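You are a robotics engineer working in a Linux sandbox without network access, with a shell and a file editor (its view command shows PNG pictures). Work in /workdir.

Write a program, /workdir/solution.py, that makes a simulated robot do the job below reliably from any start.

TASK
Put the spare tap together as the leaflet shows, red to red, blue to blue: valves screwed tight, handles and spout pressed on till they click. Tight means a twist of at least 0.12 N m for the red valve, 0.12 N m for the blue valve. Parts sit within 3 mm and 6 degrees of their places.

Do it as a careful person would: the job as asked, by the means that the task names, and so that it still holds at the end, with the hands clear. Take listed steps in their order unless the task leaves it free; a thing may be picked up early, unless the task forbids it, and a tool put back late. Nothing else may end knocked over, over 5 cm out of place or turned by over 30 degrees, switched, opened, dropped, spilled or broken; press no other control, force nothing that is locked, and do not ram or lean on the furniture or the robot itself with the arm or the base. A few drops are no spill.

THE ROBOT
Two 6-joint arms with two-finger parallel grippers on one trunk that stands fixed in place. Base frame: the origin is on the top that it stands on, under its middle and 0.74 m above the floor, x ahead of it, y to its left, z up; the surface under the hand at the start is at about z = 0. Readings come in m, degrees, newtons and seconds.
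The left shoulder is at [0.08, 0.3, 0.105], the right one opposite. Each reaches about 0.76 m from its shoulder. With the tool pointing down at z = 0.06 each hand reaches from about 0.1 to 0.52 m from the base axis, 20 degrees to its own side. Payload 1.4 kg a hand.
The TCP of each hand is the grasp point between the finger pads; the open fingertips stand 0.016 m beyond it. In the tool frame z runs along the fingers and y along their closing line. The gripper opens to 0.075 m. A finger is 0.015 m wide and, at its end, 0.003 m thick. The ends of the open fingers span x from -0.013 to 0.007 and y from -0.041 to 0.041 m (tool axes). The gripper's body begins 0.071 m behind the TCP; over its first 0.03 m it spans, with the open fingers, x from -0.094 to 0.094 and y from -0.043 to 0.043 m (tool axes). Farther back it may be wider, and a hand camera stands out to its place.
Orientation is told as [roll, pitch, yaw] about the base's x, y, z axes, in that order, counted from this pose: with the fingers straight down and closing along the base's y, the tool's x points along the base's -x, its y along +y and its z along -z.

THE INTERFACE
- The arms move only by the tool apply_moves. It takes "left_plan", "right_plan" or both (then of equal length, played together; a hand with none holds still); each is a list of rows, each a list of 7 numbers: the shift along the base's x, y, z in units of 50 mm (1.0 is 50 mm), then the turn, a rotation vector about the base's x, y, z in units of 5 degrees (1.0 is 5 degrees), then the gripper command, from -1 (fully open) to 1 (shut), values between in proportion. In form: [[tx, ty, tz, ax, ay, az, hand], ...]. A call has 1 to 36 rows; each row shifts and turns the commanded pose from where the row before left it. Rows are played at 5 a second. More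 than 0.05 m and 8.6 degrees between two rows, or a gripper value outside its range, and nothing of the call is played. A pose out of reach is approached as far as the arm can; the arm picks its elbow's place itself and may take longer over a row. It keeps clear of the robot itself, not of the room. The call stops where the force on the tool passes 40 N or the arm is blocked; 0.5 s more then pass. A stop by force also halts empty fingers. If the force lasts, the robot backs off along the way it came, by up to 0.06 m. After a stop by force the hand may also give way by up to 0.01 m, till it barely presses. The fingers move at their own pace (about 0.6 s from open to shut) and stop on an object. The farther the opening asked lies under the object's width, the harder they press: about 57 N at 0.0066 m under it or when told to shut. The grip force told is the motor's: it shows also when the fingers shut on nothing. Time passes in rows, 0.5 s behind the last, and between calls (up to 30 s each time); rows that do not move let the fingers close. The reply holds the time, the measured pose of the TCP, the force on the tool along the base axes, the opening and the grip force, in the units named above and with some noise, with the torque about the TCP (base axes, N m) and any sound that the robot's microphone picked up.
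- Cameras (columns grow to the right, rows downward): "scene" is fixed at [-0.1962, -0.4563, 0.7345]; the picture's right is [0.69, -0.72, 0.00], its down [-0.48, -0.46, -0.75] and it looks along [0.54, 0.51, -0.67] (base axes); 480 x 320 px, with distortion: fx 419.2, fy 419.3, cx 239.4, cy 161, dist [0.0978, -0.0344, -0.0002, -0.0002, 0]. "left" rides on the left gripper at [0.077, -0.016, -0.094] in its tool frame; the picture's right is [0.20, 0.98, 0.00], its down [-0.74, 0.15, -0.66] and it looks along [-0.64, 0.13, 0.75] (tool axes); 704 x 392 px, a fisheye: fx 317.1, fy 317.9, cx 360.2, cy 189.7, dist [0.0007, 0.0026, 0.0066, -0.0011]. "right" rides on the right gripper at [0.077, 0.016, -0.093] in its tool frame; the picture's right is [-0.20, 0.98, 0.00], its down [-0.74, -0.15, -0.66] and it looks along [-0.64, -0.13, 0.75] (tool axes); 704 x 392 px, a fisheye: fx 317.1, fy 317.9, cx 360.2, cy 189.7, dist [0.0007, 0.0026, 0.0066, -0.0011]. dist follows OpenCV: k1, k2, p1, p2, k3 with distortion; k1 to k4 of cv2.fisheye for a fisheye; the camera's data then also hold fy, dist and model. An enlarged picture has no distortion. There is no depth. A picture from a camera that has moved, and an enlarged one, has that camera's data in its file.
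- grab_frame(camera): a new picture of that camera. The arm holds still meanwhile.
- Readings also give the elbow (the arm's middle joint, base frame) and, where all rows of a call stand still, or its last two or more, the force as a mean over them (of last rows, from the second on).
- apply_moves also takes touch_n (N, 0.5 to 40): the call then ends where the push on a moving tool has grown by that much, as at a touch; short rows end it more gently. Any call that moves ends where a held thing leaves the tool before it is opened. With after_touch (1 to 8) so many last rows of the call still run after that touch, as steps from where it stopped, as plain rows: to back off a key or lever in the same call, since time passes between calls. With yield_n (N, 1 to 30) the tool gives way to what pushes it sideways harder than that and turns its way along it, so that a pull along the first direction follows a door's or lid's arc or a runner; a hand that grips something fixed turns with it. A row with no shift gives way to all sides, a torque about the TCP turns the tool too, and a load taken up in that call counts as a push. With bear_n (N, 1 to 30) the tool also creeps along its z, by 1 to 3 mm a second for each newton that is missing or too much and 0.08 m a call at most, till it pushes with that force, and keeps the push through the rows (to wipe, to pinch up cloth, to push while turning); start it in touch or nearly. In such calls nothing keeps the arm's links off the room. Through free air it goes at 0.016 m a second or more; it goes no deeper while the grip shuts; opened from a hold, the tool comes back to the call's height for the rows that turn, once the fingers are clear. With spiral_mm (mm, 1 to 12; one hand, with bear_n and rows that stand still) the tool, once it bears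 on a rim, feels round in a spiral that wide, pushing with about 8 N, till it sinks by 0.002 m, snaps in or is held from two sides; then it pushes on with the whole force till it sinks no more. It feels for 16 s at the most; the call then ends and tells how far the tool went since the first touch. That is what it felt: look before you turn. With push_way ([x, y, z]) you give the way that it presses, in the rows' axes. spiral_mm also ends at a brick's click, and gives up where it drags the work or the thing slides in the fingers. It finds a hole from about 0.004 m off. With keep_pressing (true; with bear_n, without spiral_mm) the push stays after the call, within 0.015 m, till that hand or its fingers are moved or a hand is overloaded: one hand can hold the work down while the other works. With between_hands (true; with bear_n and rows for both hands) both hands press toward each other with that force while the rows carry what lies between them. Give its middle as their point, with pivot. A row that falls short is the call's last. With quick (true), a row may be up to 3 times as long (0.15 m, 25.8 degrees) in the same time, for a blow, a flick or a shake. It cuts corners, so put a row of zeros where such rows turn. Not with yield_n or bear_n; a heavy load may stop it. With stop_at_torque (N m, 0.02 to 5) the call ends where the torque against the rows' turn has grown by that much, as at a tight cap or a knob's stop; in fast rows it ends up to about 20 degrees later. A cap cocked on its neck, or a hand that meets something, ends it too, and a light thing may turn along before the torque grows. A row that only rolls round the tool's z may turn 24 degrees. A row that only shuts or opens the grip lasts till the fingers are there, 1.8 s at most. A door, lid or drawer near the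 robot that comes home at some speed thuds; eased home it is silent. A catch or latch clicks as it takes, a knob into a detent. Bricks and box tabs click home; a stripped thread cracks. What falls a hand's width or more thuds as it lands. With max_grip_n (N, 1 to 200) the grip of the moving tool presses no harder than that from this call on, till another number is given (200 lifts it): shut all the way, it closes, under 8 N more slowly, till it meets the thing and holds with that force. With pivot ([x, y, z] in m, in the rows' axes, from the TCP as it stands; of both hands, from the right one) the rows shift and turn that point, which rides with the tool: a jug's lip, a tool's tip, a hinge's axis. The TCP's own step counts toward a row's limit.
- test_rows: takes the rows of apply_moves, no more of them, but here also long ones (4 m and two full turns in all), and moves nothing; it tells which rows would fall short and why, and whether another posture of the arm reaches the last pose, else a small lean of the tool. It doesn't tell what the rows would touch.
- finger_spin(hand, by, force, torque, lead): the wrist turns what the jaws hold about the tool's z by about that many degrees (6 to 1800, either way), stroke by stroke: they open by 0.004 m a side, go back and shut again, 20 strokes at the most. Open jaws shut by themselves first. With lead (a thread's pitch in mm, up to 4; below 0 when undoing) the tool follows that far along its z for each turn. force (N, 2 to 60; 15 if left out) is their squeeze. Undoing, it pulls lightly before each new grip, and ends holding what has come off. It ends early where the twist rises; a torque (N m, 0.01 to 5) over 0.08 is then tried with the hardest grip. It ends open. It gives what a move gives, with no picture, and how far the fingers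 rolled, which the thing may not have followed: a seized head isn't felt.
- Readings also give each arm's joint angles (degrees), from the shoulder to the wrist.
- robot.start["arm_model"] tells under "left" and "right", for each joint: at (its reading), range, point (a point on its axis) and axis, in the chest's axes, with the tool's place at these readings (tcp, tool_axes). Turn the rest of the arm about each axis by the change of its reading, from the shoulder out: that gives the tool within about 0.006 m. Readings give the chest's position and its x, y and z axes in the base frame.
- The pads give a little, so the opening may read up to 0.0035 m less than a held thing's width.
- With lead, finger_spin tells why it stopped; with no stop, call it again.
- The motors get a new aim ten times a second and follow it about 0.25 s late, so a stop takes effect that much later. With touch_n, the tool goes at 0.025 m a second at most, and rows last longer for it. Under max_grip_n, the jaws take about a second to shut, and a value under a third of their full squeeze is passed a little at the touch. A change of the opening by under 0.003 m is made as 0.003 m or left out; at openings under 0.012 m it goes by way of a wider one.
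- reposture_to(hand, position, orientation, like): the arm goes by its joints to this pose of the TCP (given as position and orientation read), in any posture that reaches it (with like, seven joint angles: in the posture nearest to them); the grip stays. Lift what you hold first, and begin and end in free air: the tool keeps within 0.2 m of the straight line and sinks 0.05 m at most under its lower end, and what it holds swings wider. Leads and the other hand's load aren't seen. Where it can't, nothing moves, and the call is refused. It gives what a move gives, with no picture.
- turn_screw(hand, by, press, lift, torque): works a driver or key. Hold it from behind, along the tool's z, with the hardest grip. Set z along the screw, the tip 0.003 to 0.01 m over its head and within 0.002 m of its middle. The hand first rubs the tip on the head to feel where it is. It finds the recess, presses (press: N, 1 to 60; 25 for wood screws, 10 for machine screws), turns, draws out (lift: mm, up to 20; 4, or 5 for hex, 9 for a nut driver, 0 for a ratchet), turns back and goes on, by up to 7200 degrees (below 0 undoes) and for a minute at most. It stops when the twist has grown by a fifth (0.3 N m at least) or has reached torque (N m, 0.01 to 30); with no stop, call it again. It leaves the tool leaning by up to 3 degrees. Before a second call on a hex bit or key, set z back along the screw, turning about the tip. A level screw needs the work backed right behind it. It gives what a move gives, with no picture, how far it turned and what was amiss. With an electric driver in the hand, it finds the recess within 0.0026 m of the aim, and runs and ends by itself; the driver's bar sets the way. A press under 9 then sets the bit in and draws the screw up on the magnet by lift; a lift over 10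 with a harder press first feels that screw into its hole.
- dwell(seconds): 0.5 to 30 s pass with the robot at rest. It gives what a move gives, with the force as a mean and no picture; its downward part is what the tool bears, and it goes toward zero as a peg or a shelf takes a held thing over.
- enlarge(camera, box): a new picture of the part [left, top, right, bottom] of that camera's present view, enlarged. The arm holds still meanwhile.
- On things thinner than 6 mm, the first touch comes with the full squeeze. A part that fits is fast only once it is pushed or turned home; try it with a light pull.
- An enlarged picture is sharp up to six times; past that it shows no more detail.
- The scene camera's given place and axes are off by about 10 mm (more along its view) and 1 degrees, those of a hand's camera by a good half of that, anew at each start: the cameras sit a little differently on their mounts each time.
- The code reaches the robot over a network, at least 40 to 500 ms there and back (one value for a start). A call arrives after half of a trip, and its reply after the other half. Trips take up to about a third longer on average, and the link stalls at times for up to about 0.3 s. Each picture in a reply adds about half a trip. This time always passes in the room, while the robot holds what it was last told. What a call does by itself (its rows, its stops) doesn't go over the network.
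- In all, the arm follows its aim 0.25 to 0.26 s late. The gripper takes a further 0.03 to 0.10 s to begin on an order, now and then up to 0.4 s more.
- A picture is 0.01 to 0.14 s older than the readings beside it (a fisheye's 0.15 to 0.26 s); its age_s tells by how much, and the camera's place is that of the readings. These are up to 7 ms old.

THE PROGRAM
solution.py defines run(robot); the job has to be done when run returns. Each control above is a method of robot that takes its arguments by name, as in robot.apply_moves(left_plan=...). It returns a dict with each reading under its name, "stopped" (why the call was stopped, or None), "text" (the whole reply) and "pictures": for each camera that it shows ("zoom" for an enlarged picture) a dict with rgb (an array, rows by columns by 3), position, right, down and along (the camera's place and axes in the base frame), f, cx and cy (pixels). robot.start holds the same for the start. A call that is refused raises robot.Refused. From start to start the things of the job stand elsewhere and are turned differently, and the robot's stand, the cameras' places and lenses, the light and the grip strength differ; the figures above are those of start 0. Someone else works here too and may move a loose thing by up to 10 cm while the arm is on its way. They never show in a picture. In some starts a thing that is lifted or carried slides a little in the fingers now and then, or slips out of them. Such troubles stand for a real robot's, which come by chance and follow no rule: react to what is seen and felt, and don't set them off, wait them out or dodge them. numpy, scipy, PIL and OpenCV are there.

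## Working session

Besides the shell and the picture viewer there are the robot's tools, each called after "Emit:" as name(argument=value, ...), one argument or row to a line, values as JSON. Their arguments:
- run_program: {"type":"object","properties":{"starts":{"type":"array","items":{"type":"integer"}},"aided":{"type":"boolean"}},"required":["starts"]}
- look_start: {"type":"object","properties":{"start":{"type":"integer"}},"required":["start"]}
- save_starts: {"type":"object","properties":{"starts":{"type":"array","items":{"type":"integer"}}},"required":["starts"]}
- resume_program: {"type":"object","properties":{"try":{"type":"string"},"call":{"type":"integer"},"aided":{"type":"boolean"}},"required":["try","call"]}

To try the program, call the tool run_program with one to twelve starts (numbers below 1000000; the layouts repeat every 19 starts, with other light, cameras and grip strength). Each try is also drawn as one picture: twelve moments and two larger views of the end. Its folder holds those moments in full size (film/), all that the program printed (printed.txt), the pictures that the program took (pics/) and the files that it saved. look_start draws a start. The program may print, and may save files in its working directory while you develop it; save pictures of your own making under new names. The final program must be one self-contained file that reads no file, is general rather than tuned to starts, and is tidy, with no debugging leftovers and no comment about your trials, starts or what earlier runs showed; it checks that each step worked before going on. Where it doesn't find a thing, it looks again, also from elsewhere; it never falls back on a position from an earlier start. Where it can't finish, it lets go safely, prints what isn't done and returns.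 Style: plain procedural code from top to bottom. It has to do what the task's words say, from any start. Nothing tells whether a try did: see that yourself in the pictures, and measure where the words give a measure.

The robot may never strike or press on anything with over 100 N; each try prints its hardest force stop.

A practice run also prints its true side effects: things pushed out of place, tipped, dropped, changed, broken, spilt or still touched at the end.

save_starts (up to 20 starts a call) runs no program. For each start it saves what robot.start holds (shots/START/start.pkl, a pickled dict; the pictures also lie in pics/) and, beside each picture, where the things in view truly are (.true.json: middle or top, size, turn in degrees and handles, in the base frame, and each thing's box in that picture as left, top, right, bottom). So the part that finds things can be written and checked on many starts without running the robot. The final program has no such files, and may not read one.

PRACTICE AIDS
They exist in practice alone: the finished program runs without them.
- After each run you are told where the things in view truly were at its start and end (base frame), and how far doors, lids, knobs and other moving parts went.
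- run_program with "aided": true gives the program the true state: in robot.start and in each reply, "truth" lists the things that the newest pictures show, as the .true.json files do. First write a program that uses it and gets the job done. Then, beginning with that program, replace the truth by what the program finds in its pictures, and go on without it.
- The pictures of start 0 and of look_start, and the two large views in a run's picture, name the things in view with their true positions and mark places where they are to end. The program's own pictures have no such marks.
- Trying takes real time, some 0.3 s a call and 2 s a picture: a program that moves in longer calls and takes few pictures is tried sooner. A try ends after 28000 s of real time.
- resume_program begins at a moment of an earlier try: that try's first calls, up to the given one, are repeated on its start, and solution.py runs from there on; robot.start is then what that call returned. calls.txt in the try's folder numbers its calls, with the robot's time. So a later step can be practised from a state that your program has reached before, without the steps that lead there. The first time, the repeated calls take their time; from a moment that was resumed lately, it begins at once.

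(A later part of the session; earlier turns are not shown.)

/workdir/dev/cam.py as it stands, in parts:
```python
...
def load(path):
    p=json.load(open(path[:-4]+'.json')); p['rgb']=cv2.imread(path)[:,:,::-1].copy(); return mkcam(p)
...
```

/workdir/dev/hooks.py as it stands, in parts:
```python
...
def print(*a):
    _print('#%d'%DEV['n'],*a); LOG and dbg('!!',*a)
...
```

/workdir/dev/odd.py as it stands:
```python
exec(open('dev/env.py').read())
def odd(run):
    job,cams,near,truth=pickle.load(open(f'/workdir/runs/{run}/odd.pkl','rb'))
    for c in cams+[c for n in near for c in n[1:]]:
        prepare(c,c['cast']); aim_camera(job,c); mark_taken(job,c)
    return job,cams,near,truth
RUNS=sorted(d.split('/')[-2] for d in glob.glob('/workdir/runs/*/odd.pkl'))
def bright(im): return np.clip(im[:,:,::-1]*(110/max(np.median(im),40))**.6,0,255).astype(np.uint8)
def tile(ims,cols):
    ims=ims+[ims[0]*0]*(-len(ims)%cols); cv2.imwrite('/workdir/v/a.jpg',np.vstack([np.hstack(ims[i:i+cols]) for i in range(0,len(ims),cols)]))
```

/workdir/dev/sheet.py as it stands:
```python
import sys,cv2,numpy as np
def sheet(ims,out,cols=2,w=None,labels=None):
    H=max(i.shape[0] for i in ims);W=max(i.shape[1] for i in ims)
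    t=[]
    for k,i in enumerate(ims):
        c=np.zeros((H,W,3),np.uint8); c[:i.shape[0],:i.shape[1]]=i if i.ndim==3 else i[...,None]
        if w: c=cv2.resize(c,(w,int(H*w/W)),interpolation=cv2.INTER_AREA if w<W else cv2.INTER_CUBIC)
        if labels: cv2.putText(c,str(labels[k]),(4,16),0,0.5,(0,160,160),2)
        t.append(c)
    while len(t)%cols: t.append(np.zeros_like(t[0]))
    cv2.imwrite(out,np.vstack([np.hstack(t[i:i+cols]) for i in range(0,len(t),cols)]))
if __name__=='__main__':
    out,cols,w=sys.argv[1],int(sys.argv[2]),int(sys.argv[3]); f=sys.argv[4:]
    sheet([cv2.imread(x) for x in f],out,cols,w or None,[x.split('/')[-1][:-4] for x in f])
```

```bash
cd /workdir; awk '{printf "%s:%s:%s ", $1,$2,substr($4,1,1)}' runs/033_start39/calls.txt | cut -c1-100 ; echo; ls runs/033_start39/pics | grep png | wc -l;  ls runs/033_start39/pics | grep png | tr '\n' ' ' | cut -c1-3000; cat runs/033_start39/pics/$(ls runs/033_start39/pics | grep json | sed -n 20p)
```

```text
1:1.7:a 2:5.5:a 3:5.9:g 4:6.5:g 5:13.0:a 6:13.4:g 7:14.1:g 8:16.2:a 9:16.6:g 10:17.2:g 11:19.7:a 12:

220
000_left.png 000_right.png 000_scene.png 004_left.png 005_right.png 008_left.png 009_right.png 011_left.png 012_right.png 015_left.png 016_right.png 018_left.png 019_right.png 022_right.png 023_zoom.png 029_right.png 030_zoom.png 034_right.png 035_zoom.png 042_right.png 043_zoom.png 046_right.png 047_zoom.png 049_right.png 051_zoom.png 056_right.png 057_zoom.png 065_right.png 066_zoom.png 068_right.png 069_zoom.png 072_right.png 073_zoom.png 088_left.png 091_left.png 157_left.png 158_zoom.png 162_right.png 163_zoom.png 168_right.png 169_zoom.png 174_right.png 175_zoom.png 181_right.png 182_zoom.png 184_right.png 185_zoom.png 193_right.png 194_zoom.png 199_right.png 200_zoom.png 202_right.png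 203_zoom.png 207_right.png 208_zoom.png 212_right.png 213_zoom.png 217_right.png 218_zoom.png 222_right.png 223_zoom.png 228_right.png 229_zoom.png 233_right.png 234_zoom.png 238_right.png 239_zoom.png 251_right.png 255_right.png 314_right.png 315_zoom.png 320_left.png 321_zoom.png 324_left.png 325_zoom.png 328_left.png 329_zoom.png 336_left.png 337_zoom.png 340_left.png 341_zoom.png 346_left.png 347_zoom.png 351_left.png 352_zoom.png 355_left.png 356_zoom.png 359_left.png 360_zoom.png 362_left.png 363_zoom.png 367_left.png 368_zoom.png 371_left.png 372_zoom.png 377_left.png 378_zoom.png 380_left.png 382_left.png 385_left.png 388_right.png 389_zoom.png 391_right.png 392_zoom.png 395_left.png 397_left.png 402_right.png 406_right.png 408_right.png 411_right.png 415_right.png 417_right.png 423_left.png 424_zoom.png 427_left.png 428_zoom.png 433_left.png 434_zoom.png 439_left.png 440_zoom.png 442_left.png 443_zoom.png 446_left.png 447_zoom.png 450_left.png 451_zoom.png 454_left.png 455_zoom.png 459_left.png 460_zoom.png 462_left.png 463_zoom.png 465_left.png 466_zoom.png 470_left.png 471_zoom.png 474_left.png 475_zoom.png 480_left.png 481_zoom.png 484_left.png 485_zoom.png 490_left.png 491_zoom.png 497_left.png 498_zoom.png 502_left.png 503_zoom.png 505_left.png 506_zoom.png 511_left.png 512_zoom.png 514_left.png 515_zoom.png 520_left.png 521_zoom.png 524_left.png 525_zoom.png 526_left.png 527_zoom.png 532_left.png 533_zoom.png 538_left.png 539_zoom.png 542_left.png 543_zoom.png 546_left.png 547_zoom.png 551_left.png 552_zoom.png 559_left.png 560_zoom.png 563_left.png 564_zoom.png 569_left.png 570_zoom.png 573_left.png 574_zoom.png 584_left.png 585_zoom.png 587_left.png 588_zoom.png 591_left.png 592_zoom.png 595_left.png 596_zoom.png 602_left.png 603_zoom.png 607_left.png 608_zoom.png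 611_left.png 612_zoom.png 617_left.png 618_zoom.png 621_left.png 622_zoom.png 624_left.png 625_zoom.png 635_left.png 636_zoom.png 638_left.png 639_zoom.png 644_right.png 645_zoom.png 647_right.png 648_zoom.png 652_right.png 653_zoom.png 661_right.png 669_right.png 671_right.png 672_zoom.png 674_right.png 675_zoom.png 679_right.png 680_zoom.png 682_right.png 683_zoom.png 693_right.png 694_zoom.png 
{"position": [0.3668, -0.2644, 0.1569], "right": [-0.9528, 0.2951, -0.0721], "down": [0.2555, 0.9068, 0.3354], "along": [0.1643, 0.3011, -0.9393], "f": 317.1, "cx": 360.2, "cy": 189.7, "fy": 317.9, "dist": [0.0007, 0.0026, 0.0066, -0.0011], "model": "fisheye", "age_s": 0.222}
```

```bash
cd /workdir; p=runs/033_start39/pics; python3 dev/sheet.py v/a.jpg 4 400 $p/377_left.png $p/378_zoom.png $p/380_left.png $p/382_left.png $p/385_left.png $p/388_right.png $p/389_zoom.png $p/391_right.png $p/395_left.png $p/397_left.png $p/402_right.png $p/406_right.png $p/411_right.png $p/417_right.png $p/423_left.png $p/427_left.png
```

```text
(no output)
```

View /workdir/v/a.jpg

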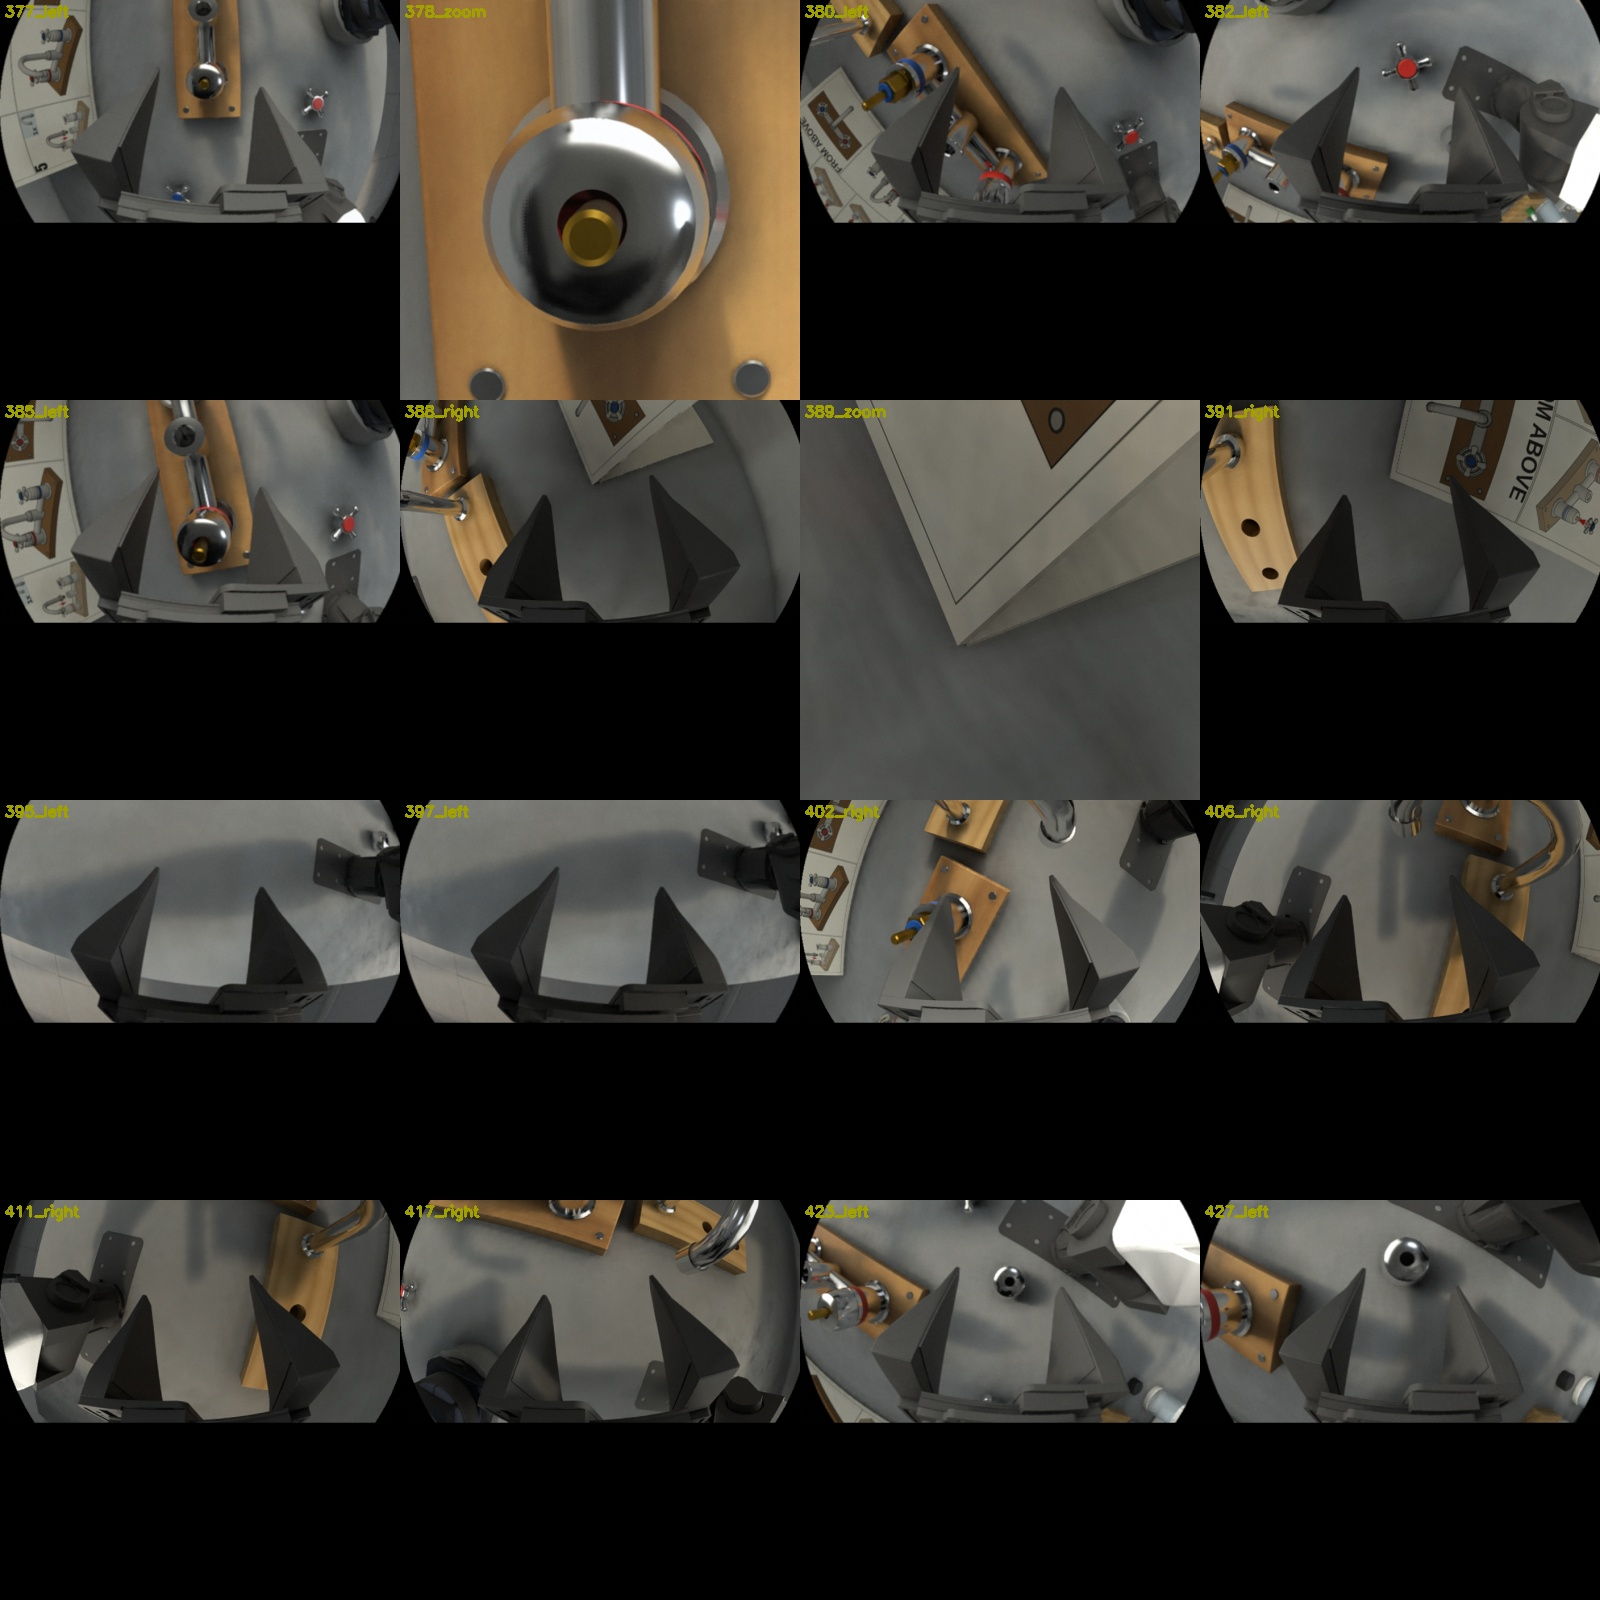

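```bash
cd /workdir; cat > dev/sheet.py.new <<'EOF'
EOF
rm dev/sheet.py.new; cat dev/sheet.py; p=runs/033_start39/pics; python3 dev/sheet.py v/a.jpg 4 400 $(for k in 433 439 442 446 450 454 459 462 465 470 474 480 484 490 497 502 505 511 514 520 524 526 532 538; do echo $p/${k}_left.png; done)
```

```text
import sys,cv2,numpy as np
def sheet(ims,out,cols=2,w=None,labels=None):
    H=max(i.shape[0] for i in ims);W=max(i.shape[1] for i in ims)
    t=[]
    for k,i in enumerate(ims):
        c=np.zeros((H,W,3),np.uint8); c[:i.shape[0],:i.shape[1]]=i if i.ndim==3 else i[...,None]
        if w: c=cv2.resize(c,(w,int(H*w/W)),interpolation=cv2.INTER_AREA if w<W else cv2.INTER_CUBIC)
        if labels: cv2.putText(c,str(labels[k]),(4,16),0,0.5,(0,160,160),2)
        t.append(c)
    while len(t)%cols: t.append(np.zeros_like(t[0]))
    cv2.imwrite(out,np.vstack([np.hstack(t[i:i+cols]) for i in range(0,len(t),cols)]))
if __name__=='__main__':
    out,cols,w=sys.argv[1],int(sys.argv[2]),int(sys.argv[3]); f=sys.argv[4:]
    sheet([cv2.imread(x) for x in f],out,cols,w or None,[x.split('/')[-1][:-4] for x in f])
```

View /workdir/v/a.jpg

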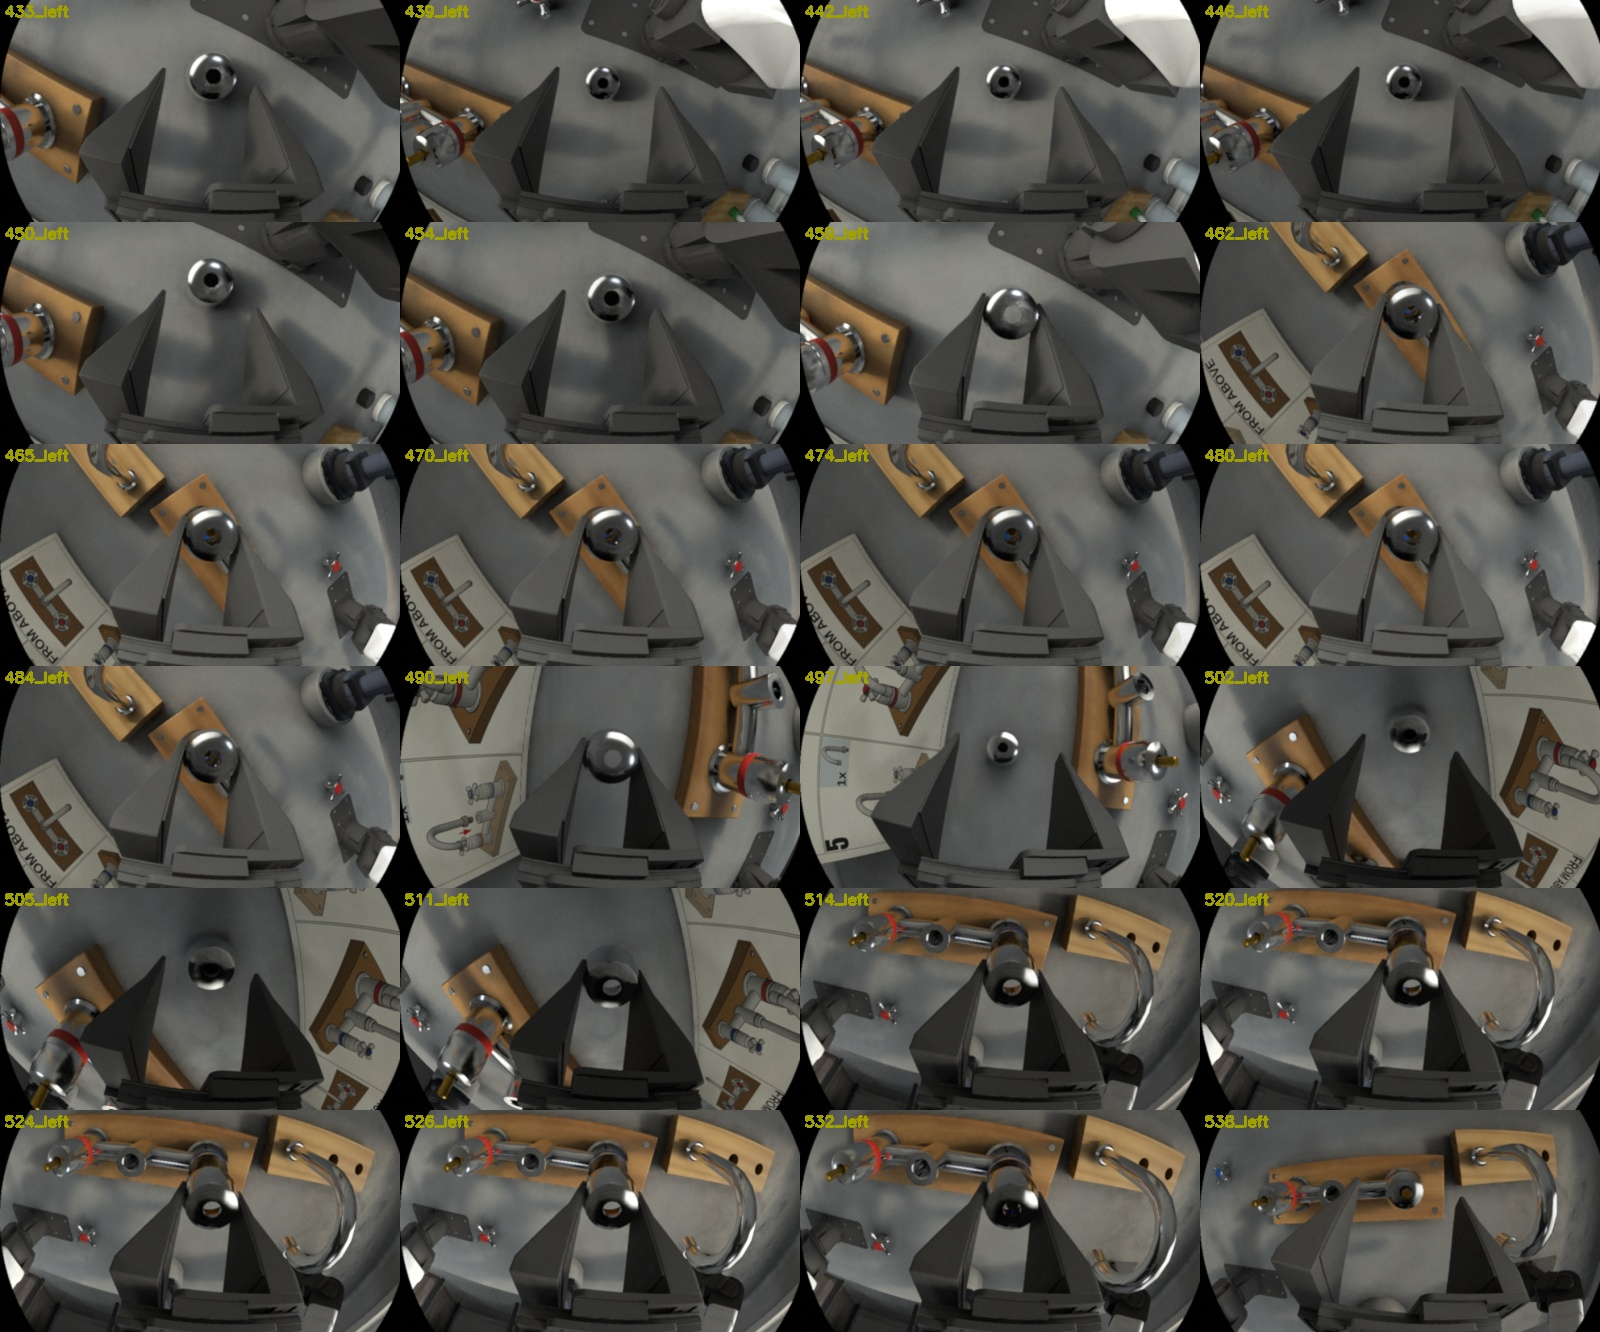

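```bash
cd /workdir; cat dev/env.py dev/util.py dev/t44.py; ls shots; cat shots/3/pics/*scene*.true.json | python3 -c "
import json,sys
d=json.load(sys.stdin)
for t in (d if isinstance(d,list) else d.get('things',d)): print(t)"
```

```text
import glob
for f in sorted(glob.glob('/workdir/src/*.py'))+['/workdir/dev/util.py']: exec(compile(open(f).read(),f,'exec'))
import pickle,glob,sys,time,json
sys.path.insert(0,'/workdir/dev')
from sheet import sheet
np.set_printoptions(precision=2,suppress=True,linewidth=200,legacy="1.25")
def show(*a): pass
dbg=print
SC=np.array([1e3]*3+[1/DEG]*3)
def draw(cam,items,scale=1,gain=1,mask=False):
    im=cam['rgb'][:,:,::-1].astype(float)*gain
    if mask: im[cam['hidden']]=im[cam['hidden']]*.6+[60,0,0]
    im=cv2.resize(np.clip(im,0,255).astype(np.uint8),None,fx=scale,fy=scale,interpolation=cv2.INTER_CUBIC)
    for model,T in items:
        X,D=edges_in(cam,model,T,3)
        for u in (project(cam,apply(T,X))+.5)*scale-.5: cv2.circle(im,(int(round(u[0])),int(round(u[1]))),0 if scale<3 else 1,(0,255,0),-1)
    return im
def read_tool(r,h): return frame(r[h+'_position'],Rotation.from_euler('xyz',r[h+'_orientation'],degrees=True).as_matrix()@DOWN)
def views(path):
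    out=[]; hist={h:[] for h in HANDS}
    for n,k,r in pickle.load(open(path+'/log.pkl','rb')):
        if 'left_position' in r:
            R=r
            for h in HANDS: hist[h].append(inverse(h,read_tool(r,h)))
        if n in('grab_frame','enlarge') and k['camera']!='scene':
            h=k['camera']; c=prepare(camera_of(list(r['pictures'].values())[0])); c.update(hand=h,tool=read_tool(R,h),gap=R[h+'_finger_gap'],hist=list(hist[h]),truth=r.get('truth')); out.append(c)
    return out
def refine(data,fn,G,spread,sigmas=(3,2,1.5,1,1,1),px=3):
    G=dict(G); G0=dict(G); keys=list(spread); groups=[]
    for d in data:
        if not any(d['g'] is g for g in groups): groups.append(d['g'])
    N=len(keys)+6*len(groups)
    for sigma in sigmas:
      for it in range(2):
        H=np.zeros((N,N)); b=np.zeros(N); q=[]
        for d in data:
            c=d['c']; T=d['g']['T']; o=len(keys)+6*[g is d['g'] for g in groups].index(True)
            eye=apply(inv(T),c['T'][:3,3]); step=px*d.get('k',1)*norm(eye)/c['f'][0]; m=fn(G)
            X,D=outline(m,eye,step); ok=shows(c,project(c,apply(T,X)))&in_sight(m,X,eye)
            uv,n=with_normals(c,T,X[ok],D[ok]); e,w=nearest_edges(c,uv,n,sigma*d.get('k',1)); q.append(w.mean())
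            J=np.zeros((len(uv),N))
            for i,k in enumerate(keys):
                X2,_=outline(fn({**G,k:G[k]+1e-4}),eye,step)
                if len(X2)==len(X): J[:,i]=((project(c,apply(T,X2[ok]))-uv)*n).sum(1)/1e-4
            J[:,o:o+6]=(((project(c,apply(T@NUDGES,X[ok]))-uv)*n).sum(-1)/1e-5).T
            w=w*d.get('w',1)/(sigma*d.get('k',1))**2; H+=J.T@(J*w[:,None]); b+=J.T@(w*e)
        P=1/np.r_[[spread[k] for k in keys],np.concatenate([g['spread'] for g in groups])]**2
        x0=np.r_[[G[k]-G0[k] for k in keys],np.concatenate([untwist(inv(g['T0'])@g['T']) for g in groups])]
        x=np.linalg.solve(H+np.diag(P),b-P*x0)
        for i,k in enumerate(keys): G[k]+=x[i]
        for j,g in enumerate(groups): g['T']=g['T']@twist(x[len(keys)+6*j:][:6])
    sd=np.sqrt(np.diag(np.linalg.inv(H+np.diag(P))))
    print('quality',np.round(np.mean(q),2),'dict('+', '.join(f'{k}={G[k]:.2f}' for k in G)+')'); print('unsure',{k:round(float(sd[i]),2) for i,k in enumerate(keys) if sd[i]>.25})
    return G
SURVEYS={int(d.split('start')[1]):d for d in sorted(glob.glob('/workdir/runs/008_*')+glob.glob('/workdir/runs/009_*')+glob.glob('/workdir/runs/010_*'))}
def truths(path):
    out=[]
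    for n,k,r in pickle.load(open(path+'/log.pkl','rb')):
        for t in r.get('truth') or []:
            if not any(o['name']==t['name'] and norm(np.subtract(o['centre'],t['centre']))<.01 for o in out): out.append(t)
    return out
def offline(path,n=8):
    L=pickle.load(open(path+'/log.pkl','rb')); st=L[0][2]
    job={'arms':{h:dict(hand=h,errors=USUAL_ERRORS.copy(),sightings=[],mount=inv(read_tool(st,h))@camera_of(st['pictures'][h])['T']) for h in HANDS}}
    cams=views(path)[:n]
    for c in cams:
        c['q']=c['hist'][-1]; c['slack']=np.clip((c['hist'][-1]-c['hist'][-2])/(.3*DEG),-1,1)
    for h in HANDS:
        a=job['arms'][h]; a['mount']=camera_mount(h,[{**c,'T':a['mount']} for c in cams if c['hand']==h])
    for c in cams: aim_camera(job,c)
    return job,cams
def survey(s):
    job,cams,tr=pickle.load(open(f'/workdir/v/survey{s}.pkl','rb'))
    for c in cams: aim_camera(job,prepare(c))
    return job,cams,tr
def crop(im,uv,r,size):
    M=np.array([[size/2/r,0,size/2-uv[0]*size/2/r],[0,size/2/r,size/2-uv[1]*size/2/r]])
    return cv2.warpAffine(im,M,(size,size),flags=cv2.INTER_CUBIC)
def fits_of(run):
    job,fits=pickle.load(open(f'/workdir/runs/{run}/dev.pkl','rb'))
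    for f in fits:
        c=f['cam']; prepare(c,c['cast']); c['hidden']=c['blind']|hand_mask(c,c['tool'],c['gap']); f['run']=run
    return job,fits
exec(open('dev/odd.py').read())
job,cams,tr=survey(3)
print(job['tap'][:3,3])
tile([cv2.resize(bright(c['rgb']),(704,392)) for c in cams if c['hand']=='right'],2)
0
1
10
11
12
13
14
15
16
17
18
19
2
20
22
23
3
4
41
5
6
60
7
8
9
{'name': 'valve shroud', 'centre': [0.192, 0.127, 0.014], 'size': [0.039, 0.039, 0.027], 'yaw': 67.0, 'tilt': 0, 'foot_top_z': [0.0, 0.027], 'box': [129, 223, 148, 244]}
{'name': 'valve shroud', 'centre': [0.111, -0.036, 0.014], 'size': [0.039, 0.039, 0.027], 'yaw': 20.0, 'tilt': 0, 'foot_top_z': [0.0, 0.027], 'box': [210, 209, 227, 228]}
{'name': 'red valve', 'centre': [0.187, -0.737, 0.011], 'size': [0.027, 0.027, 0.062], 'yaw': -68.0, 'tilt': 100, 'foot_top_z': [-0.007, 0.03], 'box': [368, 94, 389, 103]}
{'name': 'red cross handle', 'centre': [0.1, 0.119, 0.014], 'size': [0.057, 0.057, 0.027], 'yaw': -46.0, 'tilt': 0, 'foot_top_z': [0.0, 0.027], 'box': [148, 244, 175, 269]}
{'name': 'blue valve', 'centre': [0.421, -0.242, 0.013], 'size': [0.027, 0.027, 0.062], 'yaw': -97.0, 'tilt': 93, 'foot_top_z': [-0.002, 0.028], 'box': [203, 119, 222, 129]}
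{'name': 'blue cross handle', 'centre': [0.355, 0.08, 0.014], 'size': [0.057, 0.057, 0.027], 'yaw': -10.0, 'tilt': 0, 'foot_top_z': [0.0, 0.027], 'box': [113, 174, 136, 190]}
{'name': 'swan spout', 'centre': [0.291, -0.357, 0.025], 'size': [0.028, 0.125, 0.166], 'yaw': -34.0, 'tilt': 101, 'foot_top_z': [-0.014, 0.065], 'box': [244, 115, 278, 133]}
{'name': 'filter spout', 'centre': [0.387, 0.348, 0.085], 'size': [0.018, 0.085, 0.159], 'yaw': -30.0, 'tilt': 3, 'foot_top_z': [0.004, 0.167], 'box': [-7, 186, -1, 193]}
{'name': 'hose connector', 'centre': [0.32, 0.38, 0.036], 'size': [0.019, 0.019, 0.05], 'yaw': -90.0, 'tilt': 0, 'foot_top_z': [0.011, 0.061], 'box': [-8, 246, -1, 259]}
{'name': 'spout holder', 'centre': [0.36, 0.38, 0.013], 'size': [0.07, 0.15, 0.025], 'yaw': -90.0, 'tilt': 0, 'foot_top_z': [0.0, 0.025], 'box': [-8, 213, 22, 279]}
{'name': 'valve holder', 'centre': [0.236, -0.415, 0.1], 'size': [0.2, 0.08, 0.027], 'yaw': 10.0, 'tilt': 105, 'foot_top_z': [0.0, 0.2], 'box': [282, 76, 287, 100]}
{'name': 'flow knob', 'centre': [0.23, 0.38, 0.011], 'size': [0.028, 0.028, 0.021], 'yaw': -90.0, 'tilt': 0, 'foot_top_z': [0.0, 0.021], 'box': [-3, 280, 19, 300]}
{'name': 'tap leaflet', 'centre': [0.574, -0.103, 0.133], 'size': [0.42, 0.193, 0.265], 'yaw': -90.0, 'tilt': 0, 'foot_top_z': [0.0, 0.265], 'box': [38, 11, 220, 166]}
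{'name': 'filter housing', 'centre': [0.425, 0.485, 0.051], 'size': [0.056, 0.056, 0.102], 'yaw': -90.0, 'tilt': 0, 'foot_top_z': [0.0, 0.102]}
{'name': 'filter housing', 'centre': [0.33, 0.485, 0.051], 'size': [0.056, 0.056, 0.102], 'yaw': -90.0, 'tilt': 0, 'foot_top_z': [0.0, 0.102]}
{'name': 'filter housing', 'centre': [0.235, 0.485, 0.051], 'size': [0.056, 0.056, 0.102], 'yaw': -90.0, 'tilt': 0, 'foot_top_z': [0.0, 0.102]}
```

Emit:
look_start(
  start=3,
)

```text
time: 0.0
left_position: [0.3898, 0.219, 0.131]
left_orientation: [-0.3, -0.3, -0.2]
left_wrist_force: [-0.2, -0.3, 0.1]
left_torque: [-0.03, -0.01, 0.0]
left_finger_gap: 0.075
left_gripper_force: 0.1
left_joint angles: [12.1, 24.6, 0.0, 73.2, 81.8, 89.7, 12.0]
left_elbow: [0.1871, 0.2731, 0.3451]
right_position: [0.3975, -0.2979, 0.1309]
right_orientation: [0.1, 0.1, -0.1]
right_wrist_force: [-0.6, 0.5, 0.8]
right_torque: [-0.05, 0.02, 0.01]
right_finger_gap: 0.075
right_gripper_force: 0.1
right_joint angles: [0.3, 24.9, 0.0, 72.8, 82.4, 89.9, 0.4]
right_elbow: [0.191, -0.299, 0.3441]
chest position: [-0.0001, -0.0001, 0.1049]
chest axes: [[1.0, 0.0, 0.0], [0.0, 1.0, 0.0], [0.0, 0.0, 1.0]]
pictures: runs/034_start3/pics/000_scene.png, runs/034_start3/pics/000_right.png, runs/034_start3/pics/000_left.png
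```

```bash
cd /workdir; cat dev/odd.py; python3 dev/t44.py
```

```text
exec(open('dev/env.py').read())
def odd(run):
    job,cams,near,truth=pickle.load(open(f'/workdir/runs/{run}/odd.pkl','rb'))
    for c in cams+[c for n in near for c in n[1:]]:
        prepare(c,c['cast']); aim_camera(job,c); mark_taken(job,c)
    return job,cams,near,truth
RUNS=sorted(d.split('/')[-2] for d in glob.glob('/workdir/runs/*/odd.pkl'))
def bright(im): return np.clip(im[:,:,::-1]*(110/max(np.median(im),40))**.6,0,255).astype(np.uint8)
def tile(ims,cols):
    ims=ims+[ims[0]*0]*(-len(ims)%cols); cv2.imwrite('/workdir/v/a.jpg',np.vstack([np.hstack(ims[i:i+cols]) for i in range(0,len(ims),cols)]))
[ 0.29 -0.11  0.  ]
```

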